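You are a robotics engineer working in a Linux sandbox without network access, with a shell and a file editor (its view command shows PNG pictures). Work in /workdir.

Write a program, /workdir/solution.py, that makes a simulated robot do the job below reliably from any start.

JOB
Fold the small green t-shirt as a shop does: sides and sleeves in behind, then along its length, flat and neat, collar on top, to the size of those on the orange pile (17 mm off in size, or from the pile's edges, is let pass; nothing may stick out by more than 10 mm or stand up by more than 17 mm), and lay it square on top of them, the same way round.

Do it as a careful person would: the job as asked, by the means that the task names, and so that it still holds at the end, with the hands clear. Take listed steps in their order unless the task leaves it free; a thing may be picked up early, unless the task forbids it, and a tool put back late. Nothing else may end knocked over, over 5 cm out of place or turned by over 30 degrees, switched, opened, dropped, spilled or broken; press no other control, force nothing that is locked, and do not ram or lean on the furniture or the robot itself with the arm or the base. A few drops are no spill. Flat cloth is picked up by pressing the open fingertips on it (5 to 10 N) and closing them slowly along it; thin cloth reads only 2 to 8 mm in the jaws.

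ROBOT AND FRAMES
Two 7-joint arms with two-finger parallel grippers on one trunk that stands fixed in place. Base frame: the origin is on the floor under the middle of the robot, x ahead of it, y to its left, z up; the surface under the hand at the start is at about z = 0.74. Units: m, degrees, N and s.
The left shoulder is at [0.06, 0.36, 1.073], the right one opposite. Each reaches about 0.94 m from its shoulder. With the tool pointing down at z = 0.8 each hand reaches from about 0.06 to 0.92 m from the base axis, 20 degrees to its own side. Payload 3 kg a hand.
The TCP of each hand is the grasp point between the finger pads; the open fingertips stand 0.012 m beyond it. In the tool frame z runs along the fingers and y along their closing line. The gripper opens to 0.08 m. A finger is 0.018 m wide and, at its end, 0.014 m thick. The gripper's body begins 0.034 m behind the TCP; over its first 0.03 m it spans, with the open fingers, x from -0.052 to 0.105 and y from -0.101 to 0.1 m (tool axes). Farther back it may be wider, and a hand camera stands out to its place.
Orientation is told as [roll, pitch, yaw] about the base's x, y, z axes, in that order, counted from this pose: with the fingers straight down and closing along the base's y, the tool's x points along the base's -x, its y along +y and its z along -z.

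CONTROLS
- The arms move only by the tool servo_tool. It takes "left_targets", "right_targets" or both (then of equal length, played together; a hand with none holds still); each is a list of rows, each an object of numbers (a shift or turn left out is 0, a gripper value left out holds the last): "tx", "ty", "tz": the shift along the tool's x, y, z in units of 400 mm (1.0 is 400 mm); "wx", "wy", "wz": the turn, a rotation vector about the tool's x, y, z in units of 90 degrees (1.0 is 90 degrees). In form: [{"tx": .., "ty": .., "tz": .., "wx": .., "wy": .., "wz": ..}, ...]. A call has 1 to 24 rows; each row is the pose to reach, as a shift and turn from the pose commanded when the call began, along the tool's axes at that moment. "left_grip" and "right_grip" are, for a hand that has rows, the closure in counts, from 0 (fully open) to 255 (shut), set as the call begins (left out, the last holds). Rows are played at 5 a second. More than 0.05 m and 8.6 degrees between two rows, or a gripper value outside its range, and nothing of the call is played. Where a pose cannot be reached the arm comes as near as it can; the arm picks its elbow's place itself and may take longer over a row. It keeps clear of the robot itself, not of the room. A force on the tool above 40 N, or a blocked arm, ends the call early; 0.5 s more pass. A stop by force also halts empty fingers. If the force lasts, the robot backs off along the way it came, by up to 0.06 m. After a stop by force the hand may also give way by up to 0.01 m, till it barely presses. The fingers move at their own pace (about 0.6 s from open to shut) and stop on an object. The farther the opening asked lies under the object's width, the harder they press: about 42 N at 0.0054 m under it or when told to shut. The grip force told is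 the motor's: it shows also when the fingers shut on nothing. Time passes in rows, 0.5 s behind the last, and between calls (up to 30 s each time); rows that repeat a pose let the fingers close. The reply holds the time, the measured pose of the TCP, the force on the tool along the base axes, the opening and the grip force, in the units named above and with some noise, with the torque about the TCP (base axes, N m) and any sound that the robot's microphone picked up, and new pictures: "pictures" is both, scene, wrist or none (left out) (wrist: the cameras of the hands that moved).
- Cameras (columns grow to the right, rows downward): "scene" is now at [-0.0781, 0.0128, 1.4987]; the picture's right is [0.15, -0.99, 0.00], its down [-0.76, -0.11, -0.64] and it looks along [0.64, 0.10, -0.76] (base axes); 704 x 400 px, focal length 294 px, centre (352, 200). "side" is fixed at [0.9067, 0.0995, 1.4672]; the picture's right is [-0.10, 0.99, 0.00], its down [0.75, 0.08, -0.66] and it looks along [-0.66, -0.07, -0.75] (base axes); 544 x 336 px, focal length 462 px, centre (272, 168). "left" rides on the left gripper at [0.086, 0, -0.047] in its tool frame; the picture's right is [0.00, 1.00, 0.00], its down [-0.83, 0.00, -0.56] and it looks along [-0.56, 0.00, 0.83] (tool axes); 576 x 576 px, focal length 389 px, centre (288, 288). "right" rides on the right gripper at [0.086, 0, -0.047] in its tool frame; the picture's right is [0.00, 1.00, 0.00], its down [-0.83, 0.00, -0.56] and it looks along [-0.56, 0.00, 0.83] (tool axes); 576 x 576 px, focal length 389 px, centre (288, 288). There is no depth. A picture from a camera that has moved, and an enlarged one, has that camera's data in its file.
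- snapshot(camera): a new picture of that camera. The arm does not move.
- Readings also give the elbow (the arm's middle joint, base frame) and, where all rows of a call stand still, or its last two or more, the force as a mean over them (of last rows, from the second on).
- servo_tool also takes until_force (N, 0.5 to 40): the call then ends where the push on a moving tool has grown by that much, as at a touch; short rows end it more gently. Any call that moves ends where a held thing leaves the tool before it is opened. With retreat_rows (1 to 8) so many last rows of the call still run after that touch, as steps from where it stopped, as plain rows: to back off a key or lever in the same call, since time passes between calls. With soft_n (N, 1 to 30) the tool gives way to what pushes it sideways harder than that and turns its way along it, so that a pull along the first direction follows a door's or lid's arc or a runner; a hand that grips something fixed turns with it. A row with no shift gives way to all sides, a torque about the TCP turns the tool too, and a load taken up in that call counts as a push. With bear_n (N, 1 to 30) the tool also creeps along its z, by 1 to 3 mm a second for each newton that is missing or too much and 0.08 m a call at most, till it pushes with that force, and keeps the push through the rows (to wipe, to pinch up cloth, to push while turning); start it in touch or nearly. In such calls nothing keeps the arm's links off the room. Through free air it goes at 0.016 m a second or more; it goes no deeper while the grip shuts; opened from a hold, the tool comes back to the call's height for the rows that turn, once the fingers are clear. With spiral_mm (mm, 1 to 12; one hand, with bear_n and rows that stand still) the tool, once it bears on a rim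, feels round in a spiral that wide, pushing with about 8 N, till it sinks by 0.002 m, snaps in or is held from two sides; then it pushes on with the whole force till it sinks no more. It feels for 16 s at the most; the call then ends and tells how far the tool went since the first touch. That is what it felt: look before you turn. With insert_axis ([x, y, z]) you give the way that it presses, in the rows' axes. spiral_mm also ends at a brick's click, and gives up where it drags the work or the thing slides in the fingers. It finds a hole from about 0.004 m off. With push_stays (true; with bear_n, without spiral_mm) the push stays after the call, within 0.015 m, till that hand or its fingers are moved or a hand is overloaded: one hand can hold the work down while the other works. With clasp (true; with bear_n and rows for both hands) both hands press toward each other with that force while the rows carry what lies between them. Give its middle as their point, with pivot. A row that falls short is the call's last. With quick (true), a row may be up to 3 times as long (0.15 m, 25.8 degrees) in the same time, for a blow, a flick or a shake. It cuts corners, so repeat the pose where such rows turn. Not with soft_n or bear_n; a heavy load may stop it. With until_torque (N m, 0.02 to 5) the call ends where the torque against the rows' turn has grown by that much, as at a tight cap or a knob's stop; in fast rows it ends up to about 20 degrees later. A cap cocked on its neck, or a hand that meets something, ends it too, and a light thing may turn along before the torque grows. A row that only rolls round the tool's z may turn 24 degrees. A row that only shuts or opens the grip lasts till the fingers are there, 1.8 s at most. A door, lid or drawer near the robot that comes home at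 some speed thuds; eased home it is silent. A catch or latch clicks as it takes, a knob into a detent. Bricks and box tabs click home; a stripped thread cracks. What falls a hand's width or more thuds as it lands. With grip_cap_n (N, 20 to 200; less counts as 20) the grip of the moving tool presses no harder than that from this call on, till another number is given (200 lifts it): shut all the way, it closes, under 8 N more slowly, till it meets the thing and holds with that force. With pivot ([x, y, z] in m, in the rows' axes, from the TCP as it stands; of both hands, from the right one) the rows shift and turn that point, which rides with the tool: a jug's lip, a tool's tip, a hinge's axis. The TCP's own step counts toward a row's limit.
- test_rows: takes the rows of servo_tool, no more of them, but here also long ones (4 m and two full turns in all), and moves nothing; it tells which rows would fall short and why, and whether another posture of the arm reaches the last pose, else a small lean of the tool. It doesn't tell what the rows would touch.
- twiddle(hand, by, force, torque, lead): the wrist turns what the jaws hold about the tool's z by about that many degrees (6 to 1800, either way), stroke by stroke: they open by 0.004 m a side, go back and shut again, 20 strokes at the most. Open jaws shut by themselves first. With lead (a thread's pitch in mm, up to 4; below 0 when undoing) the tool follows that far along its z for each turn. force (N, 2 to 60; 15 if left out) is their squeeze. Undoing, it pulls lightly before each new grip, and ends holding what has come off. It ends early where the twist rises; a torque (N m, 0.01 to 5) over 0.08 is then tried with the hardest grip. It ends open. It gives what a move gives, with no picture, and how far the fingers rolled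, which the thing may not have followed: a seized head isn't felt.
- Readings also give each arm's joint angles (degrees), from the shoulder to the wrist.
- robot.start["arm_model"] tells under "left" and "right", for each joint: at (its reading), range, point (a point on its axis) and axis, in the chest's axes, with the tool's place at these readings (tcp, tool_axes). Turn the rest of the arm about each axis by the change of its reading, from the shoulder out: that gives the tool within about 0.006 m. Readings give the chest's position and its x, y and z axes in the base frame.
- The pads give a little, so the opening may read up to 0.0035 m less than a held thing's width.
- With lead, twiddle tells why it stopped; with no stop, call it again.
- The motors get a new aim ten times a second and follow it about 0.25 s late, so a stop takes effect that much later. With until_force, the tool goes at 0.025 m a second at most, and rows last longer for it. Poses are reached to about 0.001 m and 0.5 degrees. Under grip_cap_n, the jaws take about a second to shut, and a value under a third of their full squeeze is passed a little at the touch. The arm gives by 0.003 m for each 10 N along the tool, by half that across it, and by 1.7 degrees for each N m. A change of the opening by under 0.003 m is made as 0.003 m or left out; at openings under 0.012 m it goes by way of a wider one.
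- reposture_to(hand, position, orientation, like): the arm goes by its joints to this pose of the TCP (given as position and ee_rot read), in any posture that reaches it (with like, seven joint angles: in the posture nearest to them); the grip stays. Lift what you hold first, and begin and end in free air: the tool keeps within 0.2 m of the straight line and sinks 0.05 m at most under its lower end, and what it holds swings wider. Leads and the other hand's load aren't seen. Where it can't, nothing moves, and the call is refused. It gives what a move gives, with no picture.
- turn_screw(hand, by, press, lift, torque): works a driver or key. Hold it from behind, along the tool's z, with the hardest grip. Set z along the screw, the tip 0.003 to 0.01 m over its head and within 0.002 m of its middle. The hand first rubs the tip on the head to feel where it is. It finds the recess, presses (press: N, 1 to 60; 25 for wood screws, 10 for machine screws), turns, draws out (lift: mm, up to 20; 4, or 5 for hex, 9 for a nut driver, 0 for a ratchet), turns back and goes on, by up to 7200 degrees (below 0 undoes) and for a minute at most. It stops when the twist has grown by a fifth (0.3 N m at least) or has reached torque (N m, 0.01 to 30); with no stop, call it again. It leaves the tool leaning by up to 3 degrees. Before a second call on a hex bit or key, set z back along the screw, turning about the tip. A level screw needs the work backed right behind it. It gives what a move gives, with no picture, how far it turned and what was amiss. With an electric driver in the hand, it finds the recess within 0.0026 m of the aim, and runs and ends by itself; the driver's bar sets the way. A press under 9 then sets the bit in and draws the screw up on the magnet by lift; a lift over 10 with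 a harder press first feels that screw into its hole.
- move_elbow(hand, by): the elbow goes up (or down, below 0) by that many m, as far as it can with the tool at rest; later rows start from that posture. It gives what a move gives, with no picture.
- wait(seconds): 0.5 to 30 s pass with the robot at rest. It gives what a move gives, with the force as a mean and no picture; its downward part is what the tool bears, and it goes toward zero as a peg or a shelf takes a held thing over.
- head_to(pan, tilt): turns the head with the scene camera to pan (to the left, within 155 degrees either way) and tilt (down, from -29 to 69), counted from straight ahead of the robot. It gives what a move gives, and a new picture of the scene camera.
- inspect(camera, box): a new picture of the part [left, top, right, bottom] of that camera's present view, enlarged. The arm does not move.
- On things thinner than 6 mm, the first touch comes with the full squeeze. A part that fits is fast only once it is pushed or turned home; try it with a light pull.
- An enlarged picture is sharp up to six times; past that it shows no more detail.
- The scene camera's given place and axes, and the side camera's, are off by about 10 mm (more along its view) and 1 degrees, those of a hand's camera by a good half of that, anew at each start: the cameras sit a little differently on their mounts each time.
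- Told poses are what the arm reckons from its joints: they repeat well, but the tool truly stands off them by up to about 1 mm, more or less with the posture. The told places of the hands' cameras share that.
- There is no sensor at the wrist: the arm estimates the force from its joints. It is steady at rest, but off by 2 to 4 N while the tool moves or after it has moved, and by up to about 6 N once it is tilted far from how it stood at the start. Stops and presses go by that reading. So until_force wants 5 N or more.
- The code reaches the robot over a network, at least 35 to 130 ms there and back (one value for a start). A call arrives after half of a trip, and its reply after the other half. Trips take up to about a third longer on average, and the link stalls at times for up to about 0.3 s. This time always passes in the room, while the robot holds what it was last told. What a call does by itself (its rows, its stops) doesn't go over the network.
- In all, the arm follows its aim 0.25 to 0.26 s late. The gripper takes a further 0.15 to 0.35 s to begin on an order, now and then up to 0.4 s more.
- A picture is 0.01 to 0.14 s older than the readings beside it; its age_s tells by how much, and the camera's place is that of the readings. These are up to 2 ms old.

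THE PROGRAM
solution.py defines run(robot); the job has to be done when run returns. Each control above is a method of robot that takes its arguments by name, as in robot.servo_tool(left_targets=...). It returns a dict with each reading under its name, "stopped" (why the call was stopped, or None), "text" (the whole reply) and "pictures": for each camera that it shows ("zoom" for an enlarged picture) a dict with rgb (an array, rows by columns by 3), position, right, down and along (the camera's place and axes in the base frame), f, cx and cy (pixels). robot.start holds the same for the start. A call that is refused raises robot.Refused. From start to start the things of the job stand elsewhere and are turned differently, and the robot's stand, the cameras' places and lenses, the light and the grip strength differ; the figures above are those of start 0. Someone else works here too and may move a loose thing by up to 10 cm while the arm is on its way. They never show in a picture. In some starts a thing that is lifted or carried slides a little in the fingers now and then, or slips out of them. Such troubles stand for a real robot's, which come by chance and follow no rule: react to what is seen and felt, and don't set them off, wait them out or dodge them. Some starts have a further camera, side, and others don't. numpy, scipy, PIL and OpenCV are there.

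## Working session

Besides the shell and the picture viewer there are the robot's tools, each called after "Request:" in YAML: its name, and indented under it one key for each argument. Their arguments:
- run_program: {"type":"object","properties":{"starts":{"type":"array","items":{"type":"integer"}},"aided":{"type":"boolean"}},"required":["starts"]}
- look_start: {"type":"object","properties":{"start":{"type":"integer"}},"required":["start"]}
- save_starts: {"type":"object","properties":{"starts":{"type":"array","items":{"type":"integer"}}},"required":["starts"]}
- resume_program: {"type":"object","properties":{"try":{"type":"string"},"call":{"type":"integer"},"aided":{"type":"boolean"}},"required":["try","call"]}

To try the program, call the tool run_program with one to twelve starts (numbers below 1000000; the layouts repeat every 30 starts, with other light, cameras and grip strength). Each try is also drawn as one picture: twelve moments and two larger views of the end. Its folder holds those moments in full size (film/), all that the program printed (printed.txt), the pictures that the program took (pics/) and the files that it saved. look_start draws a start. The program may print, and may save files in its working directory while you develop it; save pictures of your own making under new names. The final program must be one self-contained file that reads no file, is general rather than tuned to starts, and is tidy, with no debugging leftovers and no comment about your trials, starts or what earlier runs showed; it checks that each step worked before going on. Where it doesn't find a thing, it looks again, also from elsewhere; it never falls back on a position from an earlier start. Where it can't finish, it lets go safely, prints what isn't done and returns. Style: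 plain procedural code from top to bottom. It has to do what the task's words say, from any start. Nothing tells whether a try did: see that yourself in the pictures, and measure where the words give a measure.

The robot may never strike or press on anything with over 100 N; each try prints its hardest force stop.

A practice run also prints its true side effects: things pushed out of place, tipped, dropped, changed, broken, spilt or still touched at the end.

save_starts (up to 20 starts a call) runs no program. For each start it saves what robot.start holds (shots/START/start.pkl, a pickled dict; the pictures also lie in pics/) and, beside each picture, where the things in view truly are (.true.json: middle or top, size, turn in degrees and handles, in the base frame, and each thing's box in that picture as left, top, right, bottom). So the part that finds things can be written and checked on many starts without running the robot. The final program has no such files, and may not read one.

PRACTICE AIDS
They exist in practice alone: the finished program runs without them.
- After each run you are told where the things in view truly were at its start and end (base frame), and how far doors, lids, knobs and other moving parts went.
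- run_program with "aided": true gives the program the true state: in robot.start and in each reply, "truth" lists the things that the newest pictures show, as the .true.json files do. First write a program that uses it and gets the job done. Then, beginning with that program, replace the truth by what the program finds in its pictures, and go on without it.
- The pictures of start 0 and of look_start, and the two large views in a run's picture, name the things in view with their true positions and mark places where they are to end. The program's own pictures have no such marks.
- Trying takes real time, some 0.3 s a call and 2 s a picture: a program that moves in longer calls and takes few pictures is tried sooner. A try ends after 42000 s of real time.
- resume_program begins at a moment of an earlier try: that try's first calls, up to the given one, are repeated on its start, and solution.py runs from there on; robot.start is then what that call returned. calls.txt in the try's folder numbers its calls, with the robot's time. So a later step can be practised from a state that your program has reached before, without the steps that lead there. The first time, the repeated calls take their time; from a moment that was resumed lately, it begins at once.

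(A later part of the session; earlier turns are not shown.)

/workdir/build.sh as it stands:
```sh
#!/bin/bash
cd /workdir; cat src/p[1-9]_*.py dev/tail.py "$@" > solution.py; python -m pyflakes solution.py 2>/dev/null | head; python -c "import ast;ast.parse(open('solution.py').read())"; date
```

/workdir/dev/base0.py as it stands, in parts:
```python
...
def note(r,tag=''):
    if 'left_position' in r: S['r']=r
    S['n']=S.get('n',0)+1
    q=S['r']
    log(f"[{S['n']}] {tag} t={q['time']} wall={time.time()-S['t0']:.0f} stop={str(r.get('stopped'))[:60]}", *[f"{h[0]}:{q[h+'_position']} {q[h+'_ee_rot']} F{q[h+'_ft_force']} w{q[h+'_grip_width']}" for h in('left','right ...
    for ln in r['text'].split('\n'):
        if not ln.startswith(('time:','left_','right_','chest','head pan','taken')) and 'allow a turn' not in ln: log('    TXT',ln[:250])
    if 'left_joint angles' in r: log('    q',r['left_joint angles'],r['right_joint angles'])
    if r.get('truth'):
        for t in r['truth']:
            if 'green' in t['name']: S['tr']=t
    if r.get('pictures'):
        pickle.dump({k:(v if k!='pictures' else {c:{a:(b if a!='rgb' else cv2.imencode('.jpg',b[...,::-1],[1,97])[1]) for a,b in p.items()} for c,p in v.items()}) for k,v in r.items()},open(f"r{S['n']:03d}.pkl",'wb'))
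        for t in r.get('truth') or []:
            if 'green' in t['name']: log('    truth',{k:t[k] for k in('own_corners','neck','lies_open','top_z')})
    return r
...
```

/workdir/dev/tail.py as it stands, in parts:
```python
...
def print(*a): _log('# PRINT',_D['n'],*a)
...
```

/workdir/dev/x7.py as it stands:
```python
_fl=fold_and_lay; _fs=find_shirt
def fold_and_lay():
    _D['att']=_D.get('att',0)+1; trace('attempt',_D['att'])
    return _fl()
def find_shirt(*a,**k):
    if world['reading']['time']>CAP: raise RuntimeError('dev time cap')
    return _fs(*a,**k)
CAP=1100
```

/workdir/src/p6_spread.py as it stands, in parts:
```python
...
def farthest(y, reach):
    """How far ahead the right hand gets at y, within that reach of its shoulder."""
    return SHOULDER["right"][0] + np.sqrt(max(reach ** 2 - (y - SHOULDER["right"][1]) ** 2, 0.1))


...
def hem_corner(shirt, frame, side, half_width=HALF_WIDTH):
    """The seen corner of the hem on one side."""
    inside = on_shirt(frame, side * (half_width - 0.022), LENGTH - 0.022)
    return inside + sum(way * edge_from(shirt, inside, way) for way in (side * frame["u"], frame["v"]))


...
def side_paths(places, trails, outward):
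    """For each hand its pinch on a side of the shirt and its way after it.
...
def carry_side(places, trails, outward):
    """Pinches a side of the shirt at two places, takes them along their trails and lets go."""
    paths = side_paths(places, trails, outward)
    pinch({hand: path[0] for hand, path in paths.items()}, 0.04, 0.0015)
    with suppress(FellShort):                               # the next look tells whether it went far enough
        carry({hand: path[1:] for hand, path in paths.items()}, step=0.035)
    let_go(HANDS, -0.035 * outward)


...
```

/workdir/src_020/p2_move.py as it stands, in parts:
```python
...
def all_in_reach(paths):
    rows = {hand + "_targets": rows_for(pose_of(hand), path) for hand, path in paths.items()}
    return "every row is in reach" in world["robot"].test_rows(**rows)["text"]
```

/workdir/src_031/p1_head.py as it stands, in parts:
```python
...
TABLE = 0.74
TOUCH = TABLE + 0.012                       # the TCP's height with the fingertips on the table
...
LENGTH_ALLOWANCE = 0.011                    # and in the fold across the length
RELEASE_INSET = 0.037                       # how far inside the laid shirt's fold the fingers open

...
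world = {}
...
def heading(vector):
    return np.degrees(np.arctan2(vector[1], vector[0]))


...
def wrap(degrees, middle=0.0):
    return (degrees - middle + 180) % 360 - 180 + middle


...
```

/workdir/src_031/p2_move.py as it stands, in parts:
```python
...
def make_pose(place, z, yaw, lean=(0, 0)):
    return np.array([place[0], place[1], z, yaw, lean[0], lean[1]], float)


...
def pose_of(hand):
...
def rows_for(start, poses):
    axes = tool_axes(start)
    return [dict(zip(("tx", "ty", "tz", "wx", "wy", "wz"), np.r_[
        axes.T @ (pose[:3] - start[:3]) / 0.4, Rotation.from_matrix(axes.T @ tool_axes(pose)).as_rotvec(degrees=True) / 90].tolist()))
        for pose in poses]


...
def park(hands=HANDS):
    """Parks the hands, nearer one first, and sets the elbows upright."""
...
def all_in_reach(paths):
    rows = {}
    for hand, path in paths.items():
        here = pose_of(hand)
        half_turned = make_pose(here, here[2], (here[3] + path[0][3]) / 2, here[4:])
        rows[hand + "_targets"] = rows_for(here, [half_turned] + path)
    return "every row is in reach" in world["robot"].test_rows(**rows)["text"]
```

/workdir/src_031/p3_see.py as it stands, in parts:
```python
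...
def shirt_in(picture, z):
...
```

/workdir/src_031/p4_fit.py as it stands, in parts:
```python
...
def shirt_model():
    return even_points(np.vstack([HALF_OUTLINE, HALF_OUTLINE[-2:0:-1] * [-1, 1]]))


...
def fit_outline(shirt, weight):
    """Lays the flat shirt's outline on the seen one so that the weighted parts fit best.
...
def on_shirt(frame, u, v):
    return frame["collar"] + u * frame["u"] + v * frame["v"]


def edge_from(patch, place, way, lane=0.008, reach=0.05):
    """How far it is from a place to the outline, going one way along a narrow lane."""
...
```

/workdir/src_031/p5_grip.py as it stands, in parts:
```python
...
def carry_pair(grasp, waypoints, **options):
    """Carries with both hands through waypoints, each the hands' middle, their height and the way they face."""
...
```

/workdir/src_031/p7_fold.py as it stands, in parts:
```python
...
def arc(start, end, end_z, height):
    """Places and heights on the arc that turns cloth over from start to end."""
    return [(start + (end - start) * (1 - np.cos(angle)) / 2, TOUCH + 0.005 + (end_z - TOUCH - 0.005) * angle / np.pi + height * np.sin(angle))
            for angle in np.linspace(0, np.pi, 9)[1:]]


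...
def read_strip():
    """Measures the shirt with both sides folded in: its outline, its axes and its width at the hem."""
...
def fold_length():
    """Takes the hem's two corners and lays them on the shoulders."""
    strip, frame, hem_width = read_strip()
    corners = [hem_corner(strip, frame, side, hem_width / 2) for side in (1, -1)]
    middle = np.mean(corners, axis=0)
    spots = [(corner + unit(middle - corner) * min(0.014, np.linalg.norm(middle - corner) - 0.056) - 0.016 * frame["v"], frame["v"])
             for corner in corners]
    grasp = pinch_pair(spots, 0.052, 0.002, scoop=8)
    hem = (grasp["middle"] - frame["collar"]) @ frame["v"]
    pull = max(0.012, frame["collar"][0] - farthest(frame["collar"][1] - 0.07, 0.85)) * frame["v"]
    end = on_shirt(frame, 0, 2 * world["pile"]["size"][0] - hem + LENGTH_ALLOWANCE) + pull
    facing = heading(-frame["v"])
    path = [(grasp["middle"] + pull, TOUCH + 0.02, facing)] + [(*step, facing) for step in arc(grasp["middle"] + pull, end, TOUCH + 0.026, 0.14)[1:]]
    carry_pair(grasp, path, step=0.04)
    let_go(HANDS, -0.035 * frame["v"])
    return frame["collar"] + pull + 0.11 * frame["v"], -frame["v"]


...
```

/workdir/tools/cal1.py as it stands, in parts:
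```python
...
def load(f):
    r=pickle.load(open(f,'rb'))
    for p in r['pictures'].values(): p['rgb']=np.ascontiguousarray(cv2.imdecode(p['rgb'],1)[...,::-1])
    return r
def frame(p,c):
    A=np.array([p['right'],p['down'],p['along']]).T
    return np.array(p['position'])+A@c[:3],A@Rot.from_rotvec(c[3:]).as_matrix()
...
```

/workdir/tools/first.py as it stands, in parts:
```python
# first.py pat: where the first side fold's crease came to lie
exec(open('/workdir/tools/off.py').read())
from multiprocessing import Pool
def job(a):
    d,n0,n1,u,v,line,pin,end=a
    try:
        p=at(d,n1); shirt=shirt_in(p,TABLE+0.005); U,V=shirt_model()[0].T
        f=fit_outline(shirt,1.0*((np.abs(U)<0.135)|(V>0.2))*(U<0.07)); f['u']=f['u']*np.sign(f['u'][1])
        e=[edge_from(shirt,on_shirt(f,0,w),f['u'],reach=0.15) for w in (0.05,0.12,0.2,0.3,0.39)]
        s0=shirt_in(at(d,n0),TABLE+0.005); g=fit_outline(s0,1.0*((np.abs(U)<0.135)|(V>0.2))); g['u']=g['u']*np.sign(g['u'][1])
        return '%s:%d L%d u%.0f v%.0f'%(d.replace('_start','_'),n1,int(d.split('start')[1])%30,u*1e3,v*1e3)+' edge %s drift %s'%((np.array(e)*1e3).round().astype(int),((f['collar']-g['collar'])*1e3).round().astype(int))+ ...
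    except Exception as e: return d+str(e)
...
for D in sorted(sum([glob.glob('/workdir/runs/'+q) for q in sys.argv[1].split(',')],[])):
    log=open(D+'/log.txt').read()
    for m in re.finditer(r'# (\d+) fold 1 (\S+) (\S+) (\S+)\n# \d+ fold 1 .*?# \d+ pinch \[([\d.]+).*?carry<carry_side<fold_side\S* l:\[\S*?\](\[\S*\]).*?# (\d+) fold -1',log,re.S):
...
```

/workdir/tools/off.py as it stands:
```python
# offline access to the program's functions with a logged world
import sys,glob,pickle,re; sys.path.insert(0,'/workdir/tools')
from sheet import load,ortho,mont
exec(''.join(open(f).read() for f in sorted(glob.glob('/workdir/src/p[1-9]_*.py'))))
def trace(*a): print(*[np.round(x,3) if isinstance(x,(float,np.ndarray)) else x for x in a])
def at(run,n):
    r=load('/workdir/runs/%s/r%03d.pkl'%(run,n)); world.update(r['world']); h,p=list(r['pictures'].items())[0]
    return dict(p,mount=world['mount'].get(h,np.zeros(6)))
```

```bash
cd /workdir && cat > tools/second.py <<'E'
exec(open('/workdir/tools/off.py').read())
from multiprocessing import Pool
def job(a):
    d,n1,u,v,line,hl,pin,w,hist=a
    try:
        p=at(d,n1); shirt=shirt_in(p,TABLE+0.005); U,V=shirt_model()[0].T
        f=fit_outline(shirt,1.0*((np.abs(U)<0.135)|(V>0.2))*(U<0.07)); f['u']=f['u']*np.sign(f['u'][1])
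        e=np.array([edge_from(shirt,on_shirt(f,0,x),f['u'],reach=0.15) for x in (0.07,0.13,0.22,0.3,0.39)])
        want=np.interp([0.07,0.13,0.22,0.3,0.39],[v,0.39],[line,hl])
        return u,'%s:%d L%d u%.0f v%.0f'%(d.replace('_start','_'),n1,int(d.split('start')[1])%30,u*1e3,v*1e3)+' err %s w%s'%(((w-e-want)*1e3).round().astype(int),pin)
    except Exception as e: return 0,d+str(e)
jobs=[]
for D in sorted(sum([glob.glob('/workdir/runs/'+q) for q in sys.argv[1].split(',')],[])):
    log=open(D+'/log.txt').read()
    for m in re.finditer(r'# (\d+) fold -1 (\S+) (\S+) (\S+)\n# \d+ fold -1 \S+ \S+ (\S+)\n.*?# \d+ pinch \[([\d.]+).*?# \d+ strip (\S+)',log,re.S):
        jobs.append((D.split('/')[-1],int(m[1]),float(m[2]),float(m[3]),float(m[4]),float(m[5]),m[6],np.array(eval(m[7])),''))
for r in sorted(Pool(8).map(job,jobs)): print(r[1])
E
timeout 560 python tools/second.py '026_*,027_*,030_*,031_*,032_*'
```

```text
030_284:120 L14 u153 v130 err [24 17 14 10 10] w0.0038
030_314:129 L14 u161 v140 err [12 -3  4  8 15] w0.0046
030_404:121 L14 u162 v135 err [43 29 28 24 20] w0.0034
031_386:125 L26 u164 v108 err [16 15 15 16 15] w0.0032
030_314:244 L14 u165 v125 err [20 12  7  2  4] w0.0042
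030_434:117 L14 u166 v135 err [25 17 12  1 11] w0.0038
030_374:211 L14 u167 v135 err [33  6  8  6  7] w0.0044
030_344:157 L14 u167 v145 err [ 2 -8 -2  3  4] w0.0045
027_224:146 L14 u168 v130 err [21  8  8  3  5] w0.0036
030_296:123 L26 u174 v115 err [ 9  4  9 11 13] w0.004
027_218:411 L8 u180 v123 err [ 5 -5 -4  0 12] w0.0037
030_356:115 L26 u183 v115 err [12 11 15 14 15] w0.0043
030_326:120 L26 u185 v115 err [10 11 12 18 14] w0.0037
026_205:132 L25 u187 v115 err [-6 -9 -2  7 15] w0.0036
026_209:105 L29 u192 v140 err [ 2  1  8 10 13] w0.0031
027_266:450 L26 u195 v160 err [23 12  9 11 29] w0.003
031_524:122 L14 u202 v135 err [ 7  1  4  6 10] w0.003
027_221:86 L11 u207 v125 err [-3  0 10 15 10] w0.0046
027_266:118 L26 u209 v144 err [19 12 14 15  2] w0.0024
031_464:162 L14 u216 v109 err [18 27 24 11 15] w0.0037
027_233:105 L23 u217 v130 err [ 5  5 12 15 21] w0.0036
026_205:253 L25 u219 v118 err [10  8 14 17 18] w0.0031
026_203:99 L23 u219 v117 err [13 13 12 14 12] w0.0037
031_250:287 L10 u219 v126 err [17 12 14  7  9] w0.0036
032_494:290 L14 u221 v118 err [11 17 14 11 13] w0.0032
026_197:102 L17 u222 v128 err [4 6 7 9 6] w0.0033
031_259:112 L19 u222 v127 err [ 7  6 11 15 17] w0.0031
031_251:87 L11 u222 v120 err [11 14 22 27 28] w0.0037
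031_494:123 L14 u223 v125 err [ 4 16 30 34 39] w0.0029
027_239:98 L29 u223 v129 err [ 9  4 11 11  7] w0.004
030_332:106 L2 u223 v125 err [ 3  0  5  7 14] w0.0042
027_227:366 L17 u224 v123 err [10  8 11 14 13] w0.0034
031_246:113 L6 u224 v126 err [ 3  1  7  9 10] w0.0035
027_214:108 L4 u224 v129 err [-4  0  9 14 16] w0.0032
030_301:203 L1 u225 v128 err [-6 -5  4 10 10] w0.003
027_227:122 L17 u225 v127 err [12  7 13 14 14] w0.0034
031_240:153 L0 u225 v120 err [10  5 11 16 18] w0.0039
030_281:137 L11 u225 v122 err [ 5  5 11 12 16] w0.0036
026_208:102 L28 u225 v129 err [ 9  9 13 11  9] w0.0043
027_229:88 L19 u225 v124 err [ 9  7  6 10 11] w0.0038
027_235:104 L25 u225 v115 err [ 6  1  2  0 -3] w0.0035
026_197:200 L17 u225 v131 err [ 3  3  8 14 18] w0.0036
026_193:88 L13 u226 v122 err [ 6  6  9 11  7] w0.0028
031_250:98 L10 u226 v121 err [ 7  3 10  8 12] w0.0036
031_554:99 L14 u227 v124 err [ 0  9 10 11 12] w0.0038
026_204:88 L24 u227 v124 err [2 2 5 3 7] w0.0038
026_202:111 L22 u227 v116 err [ 3  2  6 11 13] w0.0042
031_243:116 L3 u227 v123 err [ 5  5  9 15 17] w0.0041
031_416:136 L26 u227 v126 err [ 5  7 11 13 17] w0.0035
026_188:120 L8 u228 v124 err [7 5 9 9 8] w0.0032
027_218:128 L8 u229 v129 err [ 6  5  9 12 14] w0.004
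026_207:126 L27 u230 v130 err [ 9  6  6  9 10] w0.004
```

```bash
cd /workdir && cat > tools/drift.py <<'E'
exec(open('/workdir/tools/off.py').read())
from multiprocessing import Pool
def trace(*a): pass
def job(a):
    d,n0,n1,size,rr=a
    try:
        global find_shirt
        p=at(d,n0); find_shirt=lambda *a: shirt_in(p,TABLE+0.008); world['allowed']=np.ones(3)
        strip,f,hw=read_strip()
        mid=np.mean([hem_corner(strip,f,s,hw/2) for s in (1,-1)],0)
        pull=max(0.012, f["collar"][0] - farthest(f["collar"][1] - 0.07, 0.85))
        T=[[t for t in load('/workdir/runs/%s/r%03d.pkl'%(d,n))['truth'] if 'green' in t['name']][0] for n in (n0,n1)]
        A=np.array([f['u'],f['v']]).T
        neck=[(np.array(t['neck'][:2])-f['collar'])@A for t in T]
        hem=[(np.mean(t['own_corners'][:2],0)[:2]-f['collar'])@A for t in T]
        top=np.mean([s*edge_from(strip,on_shirt(f,0,0.06),s*f['u'],reach=0.16) for s in (1,-1)])
        g=(mid-f['collar'])@A
        r=lambda x:(np.array(x)*1e3).round().astype(int)
        return pull,'%s:%d L%d pull%d hd%.0f top%d hemmid%d neckdrift%s hemland%d size%s R%s'%(d.replace('_start','_'),n1,int(d.split('start')[1])%30,r(pull),heading(-f['v']),r(top),r(g[0]),r(neck[1]-neck[0]-[0,pull]),r(hem[1][0]-(hem[0][0]-g[0])),r(size),rr)
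    except Exception as e: return 0,d+repr(e)
jobs=[]
for D in sorted(sum([glob.glob('/workdir/runs/'+q) for q in sys.argv[1].split(',')],[])):
    log=open(D+'/log.txt').read()
    for m in re.finditer(r'# (\d+) strip (?:(?!strip ).)*?carry<carry_pair<fold_length\S* l:.*? r:\[\S*?\](\[\S*\])(?:(?!strip ).)*?# (\d+) packet \S+ \S+ (\S+)',log,re.S):
        jobs.append((D.split('/')[-1],int(m[1]),int(m[3]),eval(m[4]),m[2]))
for r in sorted(Pool(8).map(job,jobs)): print(r[1])
E
timeout 560 python tools/drift.py '026_*,027_*,030_*,031_*,032_*'
```

```text
026_193:114 L13 pull12 hd-2 top1 hemmid0 neckdrift[-2  4] hemland-1 size[214 178] R[0.,-16,86]
026_197:222 L17 pull12 hd-2 top3 hemmid4 neckdrift[-8 -1] hemland9 size[214 178] R[-3,-17,91]
026_202:133 L22 pull12 hd-5 top4 hemmid3 neckdrift[-12   8] hemland9 size[220 172] R[1,-16,82]
026_208:127 L28 pull12 hd-7 top3 hemmid1 neckdrift[-13   4] hemland12 size[213 183] R[1,-16,80]
027_227:143 L17 pull12 hd-6 top5 hemmid1 neckdrift[-8  0] hemland-1 size[213 186] R[1,-16,79]
027_227:385 L17 pull12 hd-4 top1 hemmid5 neckdrift[-5  6] hemland6 size[211 180] R[-1,-16,90]
030_301:230 L1 pull12 hd-3 top4 hemmid1 neckdrift[-8  6] hemland2 size[215 172] R[-4,-19,84]
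030_332:133 L2 pull12 hd-5 top2 hemmid0 neckdrift[-8  2] hemland-7 size[208 178] R[0.,-16,84]
031_240:178 L0 pull12 hd-2 top0 hemmid2 neckdrift[-1  8] hemland-2 size[216 183] R[-2,-17,87]
031_243:139 L3 pull12 hd-4 top3 hemmid2 neckdrift[-4  4] hemland5 size[216 175] R[-0.,-16,85]
026_207:152 L27 pull21 hd-2 top1 hemmid-4 neckdrift[-6  2] hemland7 size[215 178] R[-1,-18,82]
027_214:133 L4 pull23 hd-4 top2 hemmid1 neckdrift[-6 -2] hemland12 size[211 180] R[-3,-19,83]
031_259:137 L19 pull24 hd-10 top3 hemmid1 neckdrift[-8  3] hemland8 size[214 181] R[-5,-19,80]
026_204:114 L24 pull29 hd1 top0 hemmid-2 neckdrift[-3  7] hemland3 size[212 176] R[-6,-20,89]
031_246:155 L6 pull32 hd-5 top1 hemmid0 neckdrift[-10   3] hemland-16 size[214 172] R[-4,-19,82]
027_229:108 L19 pull34 hd-2 top2 hemmid3 neckdrift[-22  -2] hemland3 size[218 180] R[-6,-18,92]
031_250:324 L10 pull36 hd-4 top0 hemmid-4 neckdrift[-20   0] hemland8 size[214 182] R[-2,-18,83]
027_218:431 L8 pull41 hd-2 top-3 hemmid-7 neckdrift[-5  3] hemland-1 size[219 172] R[-2,-18,85]
026_188:146 L8 pull42 hd-2 top-2 hemmid-2 neckdrift[-14   0] hemland7 size[218 177] R[-4,-18,87]
031_250:128 L10 pull43 hd-3 top-2 hemmid-7 neckdrift[0 1] hemland8 size[220 182] R[-3,-19,82]
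026_203:123 L23 pull46 hd-3 top2 hemmid4 neckdrift[-5  2] hemland5 size[211 184] R[-6,-21,88]
026_205:275 L25 pull50 hd-2 top-5 hemmid-2 neckdrift[-14   1] hemland14 size[221 187] R[-5,-19,88]
027_239:118 L29 pull51 hd-6 top-1 hemmid-4 neckdrift[-20  -2] hemland4 size[218 181] R[-4,-20,81]
027_218:152 L8 pull54 hd0 top-1 hemmid-3 neckdrift[-17   5] hemland6 size[214 185] R[-4,-19,85]
026_209:130 L29 pull56 hd-5 top1 hemmid0 neckdrift[5 8] hemland8 size[215 179] R[-4,-19,84]
027_235:130 L25 pull56 hd1 top-4 hemmid-2 neckdrift[-14   9] hemland-5 size[219 177] R[-8,-19,93]
027_233:128 L23 pull61 hd-6 top4 hemmid2 neckdrift[-12  -6] hemland3 size[220 180] R[-5,-19,85]
027_221:109 L11 pull77 hd2 top0 hemmid2 neckdrift[6 3] hemland-1 size[213 182] R[-8,-20,96]
031_524:150 L14 pull89 hd-0 top-1 hemmid2 neckdrift[11 10] hemland-1 size[202 169] R[-1,-16,91]
031_386:149 L26 pull89 hd-4 top3 hemmid-1 neckdrift[-39   3] hemland7 size[213 196] R[-3,-20,81]
031_251:109 L11 pull91 hd2 top1 hemmid6 neckdrift[-2 -1] hemland-2 size[220 186] R[-8,-18,97]
030_356:139 L26 pull92 hd-4 top0 hemmid-3 neckdrift[-25   2] hemland8 size[216 193] R[-5,-21,83]
030_281:158 L11 pull94 hd-1 top3 hemmid1 neckdrift[-33   5] hemland-3 size[218 185] R[-4,-19,86]
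027_266:473 L26 pull95 hd-4 top-6 hemmid-3 neckdrift[ 7 -4] hemland-25 size[217 182] R[-3,-17,86]
030_326:144 L26 pull102 hd-3 top2 hemmid2 neckdrift[-3  5] hemland-3 size[219 181] R[-3,-20,84]
031_416:157 L26 pull105 hd-2 top1 hemmid-1 neckdrift[-6  1] hemland1 size[218 176] R[-3,-20,84]
032_494:317 L14 pull105 hd4 top0 hemmid-3 neckdrift[-15   9] hemland-3 size[210 190] R[1,-16,90]
030_296:145 L26 pull107 hd-3 top1 hemmid1 neckdrift[-20   3] hemland5 size[218 181] R[-3,-20,84]
030_314:161 L14 pull115 hd0 top-2 hemmid-5 neckdrift[-22   8] hemland3 size[215 208] R[-0.,-17,86]
031_554:132 L14 pull116 hd-1 top3 hemmid-2 neckdrift[-16   8] hemland9 size[217 187] R[-0.,-17,85]
030_344:193 L14 pull126 hd3 top-3 hemmid1 neckdrift[7 8] hemland5 size[212 185] R[-5,-18,97]
```

```bash
cd /workdir && python - <<'E'
s=open('tools/drift.py').read()
s=s.replace("d,n0,n1,size,rr=a","d,n0,n1,size,rr,L,R,wl,wr=a")
s=s.replace("        return pull,'%s:%d","        rot=wrap(heading(-f['v'])-(heading(np.array(L)-R)-90))\n        return pull,[rot,pull,g[0],wl-wr,neck[1][0]-neck[0][0],hem[1][0]-(hem[0][0]-g[0]),top,size[1]],'rot%.1f '%rot+'%s:%d")
s=s.replace("        jobs.append((D.split('/')[-1],int(m[1]),int(m[3]),eval(m[4]),m[2]))","        q=re.findall(r'stay<pinch<pinch_pair<fold_length\\S* l:(\\[\\S*?\\]).*? w(\\S+) r:(\\[\\S*?\\]).*? w(\\S+)',m[0])[-1]\n        jobs.append((D.split('/')[-1],int(m[1]),int(m[3]),eval(m[4]),m[2],eval(q[0]),eval(q[2]),float(q[1]),float(q[3])))")
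s=s.replace("for r in sorted(Pool(8).map(job,jobs)): print(r[1])","""R=[r for r in Pool(8).map(job,jobs) if len(r)==3]
for r in sorted(R,key=lambda r:r[1][0]): print(r[2].split(' R[')[0])
A=np.array([r[1] for r in R])
for name,X in (('rot',np.c_[A[:,0],np.ones(len(A))]),('rot,rot*pull,pull',np.c_[A[:,0],A[:,0]*A[:,1],A[:,1],np.ones(len(A))]),('all',np.c_[A[:,0],A[:,0]*A[:,1],A[:,1:4],np.ones(len(A))])):
    for k in (4,5):
        c=np.linalg.lstsq(X,A[:,k]*1e3,rcond=None)[0]; print(name,k,c.round(2),(X@c-A[:,k]*1e3).std().round(1),(A[:,k]*1e3).std().round(1))
""")
open('tools/drift.py','w').write(s)
E
timeout 560 python tools/drift.py '026_*,027_*,030_*,031_*,032_*' | sed 's/hd.*hemmid[-0-9]*//'
```

```text
rot-6.0 026_207:152 L27 pull21  neckdrift[-6  2] hemland7 size[215 178]
rot-5.5 031_386:149 L26 pull89  neckdrift[-39   3] hemland7 size[213 196]
rot-5.5 031_250:128 L10 pull43  neckdrift[0 1] hemland8 size[220 182]
rot-5.4 027_218:152 L8 pull54  neckdrift[-17   5] hemland6 size[214 185]
rot-4.8 027_227:143 L17 pull12  neckdrift[-8  0] hemland-1 size[213 186]
rot-4.6 031_416:157 L26 pull105  neckdrift[-6  1] hemland1 size[218 176]
rot-4.4 031_554:132 L14 pull116  neckdrift[-16   8] hemland9 size[217 187]
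rot-4.2 030_314:161 L14 pull115  neckdrift[-22   8] hemland3 size[215 208]
rot-4.2 027_239:118 L29 pull51  neckdrift[-20  -2] hemland4 size[218 181]
rot-4.1 030_281:158 L11 pull94  neckdrift[-33   5] hemland-3 size[218 185]
rot-4.1 027_218:431 L8 pull41  neckdrift[-5  3] hemland-1 size[219 172]
rot-4.1 032_494:317 L14 pull105  neckdrift[-15   9] hemland-3 size[210 190]
rot-4.0 031_250:324 L10 pull36  neckdrift[-20   0] hemland8 size[214 182]
rot-4.0 027_214:133 L4 pull23  neckdrift[-6 -2] hemland12 size[211 180]
rot-3.9 030_296:145 L26 pull107  neckdrift[-20   3] hemland5 size[218 181]
rot-3.8 030_326:144 L26 pull102  neckdrift[-3  5] hemland-3 size[219 181]
rot-3.8 030_356:139 L26 pull92  neckdrift[-25   2] hemland8 size[216 193]
rot-3.6 026_208:127 L28 pull12  neckdrift[-13   4] hemland12 size[213 183]
rot-3.3 031_246:155 L6 pull32  neckdrift[-10   3] hemland-16 size[214 172]
rot-3.2 030_301:230 L1 pull12  neckdrift[-8  6] hemland2 size[215 172]
rot-3.0 026_204:114 L24 pull29  neckdrift[-3  7] hemland3 size[212 176]
rot-2.8 026_202:133 L22 pull12  neckdrift[-12   8] hemland9 size[220 172]
rot-2.4 026_193:114 L13 pull12  neckdrift[-2  4] hemland-1 size[214 178]
rot-2.4 026_209:130 L29 pull56  neckdrift[5 8] hemland8 size[215 179]
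rot-1.7 026_205:275 L25 pull50  neckdrift[-14   1] hemland14 size[221 187]
rot-1.7 026_188:146 L8 pull42  neckdrift[-14   0] hemland7 size[218 177]
rot-1.6 030_332:133 L2 pull12  neckdrift[-8  2] hemland-7 size[208 178]
rot-1.0 031_259:137 L19 pull24  neckdrift[-8  3] hemland8 size[214 181]
rot-0.8 031_240:178 L0 pull12  neckdrift[-1  8] hemland-2 size[216 183]
rot-0.6 031_243:139 L3 pull12  neckdrift[-4  4] hemland5 size[216 175]
rot-0.2 027_233:128 L23 pull61  neckdrift[-12  -6] hemland3 size[220 180]
rot0.1 026_203:123 L23 pull46  neckdrift[-5  2] hemland5 size[211 184]
rot0.2 027_266:473 L26 pull95  neckdrift[ 7 -4] hemland-25 size[217 182]
rot1.0 027_235:130 L25 pull56  neckdrift[-14   9] hemland-5 size[219 177]
rot1.0 031_524:150 L14 pull89  neckdrift[11 10] hemland-1 size[202 169]
rot2.2 027_229:108 L19 pull34  neckdrift[-22  -2] hemland3 size[218 180]
rot2.6 027_221:109 L11 pull77  neckdrift[6 3] hemland-1 size[213 182]
rot2.9 026_197:222 L17 pull12  neckdrift[-8 -1] hemland9 size[214 178]
rot3.0 030_344:193 L14 pull126  neckdrift[7 8] hemland5 size[212 185]
rot3.6 027_227:385 L17 pull12  neckdrift[-5  6] hemland6 size[211 180]
rot3.9 031_251:109 L11 pull91  neckdrift[-2 -1] hemland-2 size[220 186]
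rot 4 [ 1.66 -6.12] 9.4 10.5
rot 5 [-0.41  1.75] 7.2 7.3
rot,rot*pull,pull 4 [-0.86 41.41 50.6  -9.26] 8.2 10.5
rot,rot*pull,pull 5 [ 2.000e-02 -7.420e+00 -5.272e+01  4.630e+00] 7.0 7.3
all 4 [-1.25000e+00  4.50900e+01  1.15350e+02  5.55000e+00  4.38755e+03
 -1.25600e+01] 7.3 10.5
all 5 [-1.10000e-01 -8.22000e+00 -8.27800e+01  3.86120e+02 -2.51346e+03
  5.63000e+00] 6.6 7.3
```

```bash
cd /workdir && python tools/alllaid.py /tmp/a.png '026_*,027_*,031_*' 200 10 first,laid
```

```text
32
```

View /tmp/a.png

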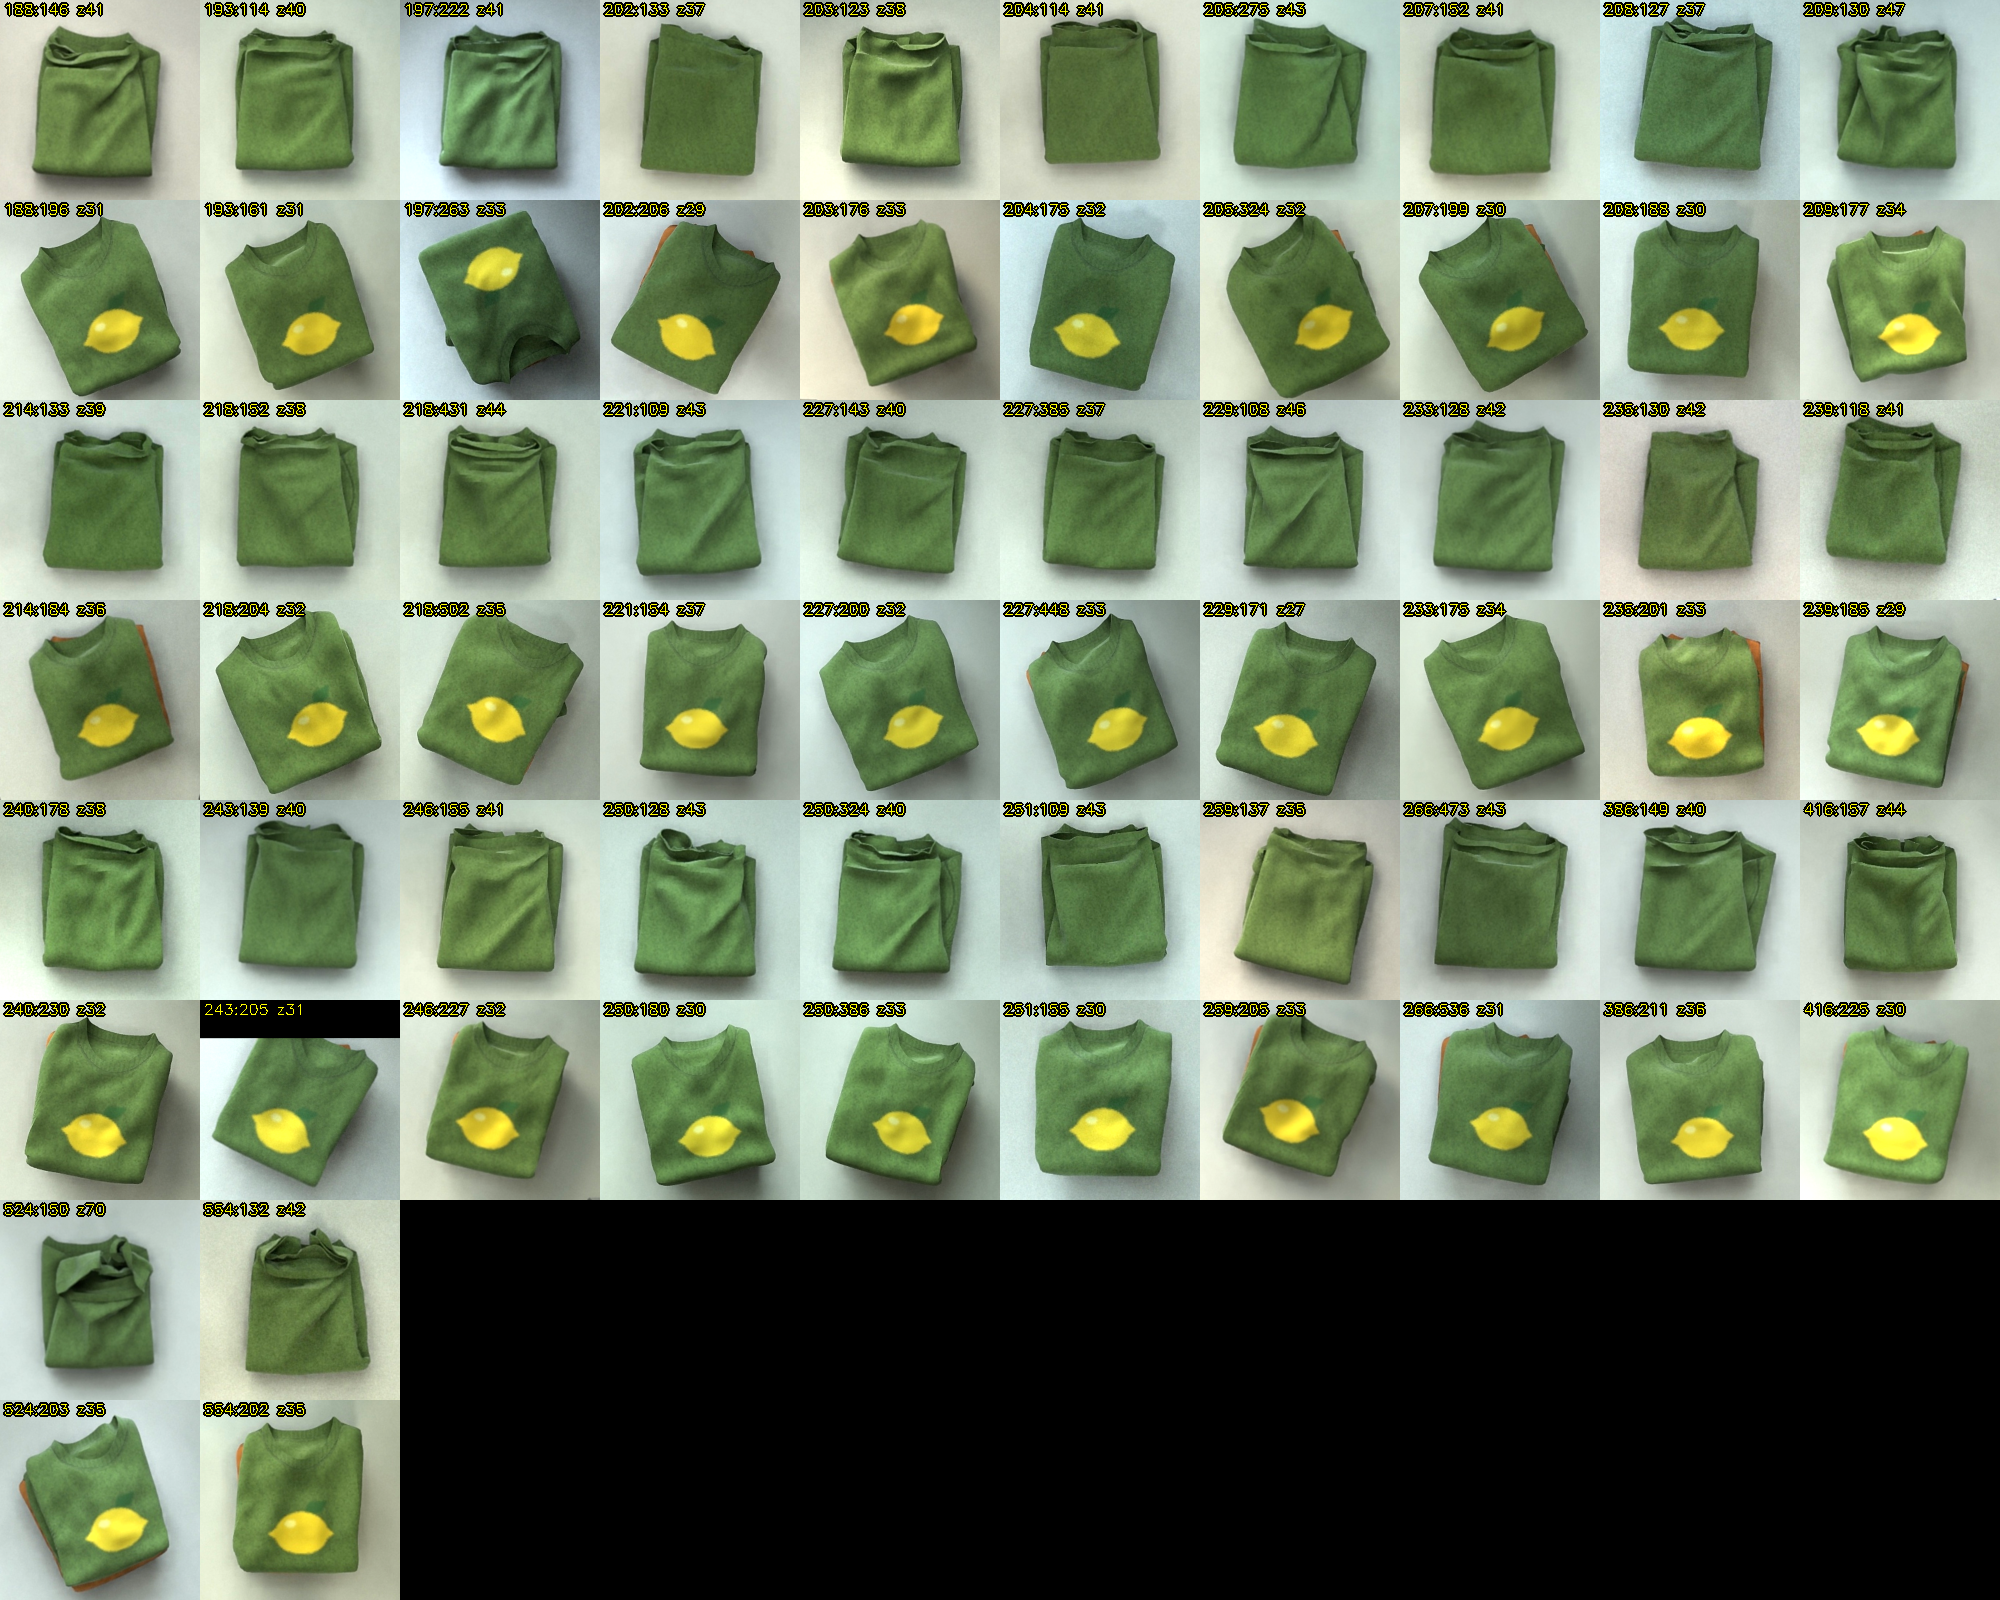

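```bash
cd /workdir && cat > /tmp/e.py <<'E'
def rep(f,a,b):
    s=open('src/'+f).read(); assert s.count(a)==1,(f,a,s.count(a)); open('src/'+f,'w').write(s.replace(a,b))
rep('p7_fold.py','''    end = on_shirt(frame, 0, 2 * world["pile"]["size"][0] - hem + LENGTH_ALLOWANCE) + pull
    facing = heading(-frame["v"])
    path = [(grasp["middle"] + pull, TOUCH + 0.02, facing)] + [(*step, facing) for step in arc(grasp["middle"] + pull, end, TOUCH + 0.026, 0.14)[1:]]
    carry_pair(grasp, path, step=0.04)
''','''    end = on_shirt(frame, -STRIP_SWAY, 2 * world["pile"]["size"][0] - hem + LENGTH_ALLOWANCE) + pull
    path = [(grasp["middle"] + pull, TOUCH + 0.02)] + arc(grasp["middle"] + pull, end, TOUCH + 0.026, 0.14)[1:]
    facings = np.interp(range(len(path)), (1, len(path) - 1), (grasp["facing"], heading(-frame["v"])))
    carry_pair(grasp, [(*step, facing) for step, facing in zip(path, facings)], step=0.04)
''')
rep('p7_fold.py','''    """Takes the hem's two corners and lays them on the shoulders."""''','''    """Takes the hem's two corners, pulls the shoulders into reach and lays the corners on them."""''')
rep('p1_head.py','''RELEASE_INSET''','''STRIP_SWAY = 0.006                          # the shoulders shift this far to the right as the hem is lifted
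RELEASE_INSET''')
rep('p2_move.py','''    rows = {}
    for hand, path in paths.items():
        here = pose_of(hand)
        half_turned = make_pose(here, here[2], (here[3] + path[0][3]) / 2, here[4:])
        rows[hand + "_targets"] = rows_for(here, [half_turned] + path)
''','''    rows = {hand + "_targets": rows_for(pose_of(hand), path) for hand, path in paths.items()}
''')
rep('p6_spread.py','''    paths = side_paths(places, trails, outward)
''','''    park()
    paths = side_paths(places, trails, outward)
''')
E
python /tmp/e.py; grep -h "all_in_reach" -A2 runs/031_*/log.txt | grep TXT | sed -E 's/row [0-9, ]+//g; s/[0-9.]+/N/g' | sort | uniq -c | sort -rn | cut -c1-200; timeout 550 python tools/dry.py | cut -c1-220
```

```text
     39     TXT right hand would fall short: (: the arm would meet the other arm; short by N m and N degrees; another posture of the arm reaches the last pose)
     30     TXT every row is in reach
     20     TXT left hand would fall short: (: joint N at its end (N is at the shoulder); short by N m and N degrees; another posture of the arm reaches the last pose)
     18     TXT left hand would fall short: (: the arm would meet the other arm; short by N m and N degrees; another posture of the arm reaches the last pose)
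      6     TXT left hand would fall short: (: joint N, N at its end (N is at the shoulder); short by N m and N degrees; another posture of the arm reaches the last pose)
11 e0.42 wl[0.46 0.13] | brush-1: a sleeve lies out of reach  lean0
```

```bash
cd /workdir && echo 'CAP=680' > dev/cap680.py && ./build.sh dev/x7.py dev/cap680.py
```

```text
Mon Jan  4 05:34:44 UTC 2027
```

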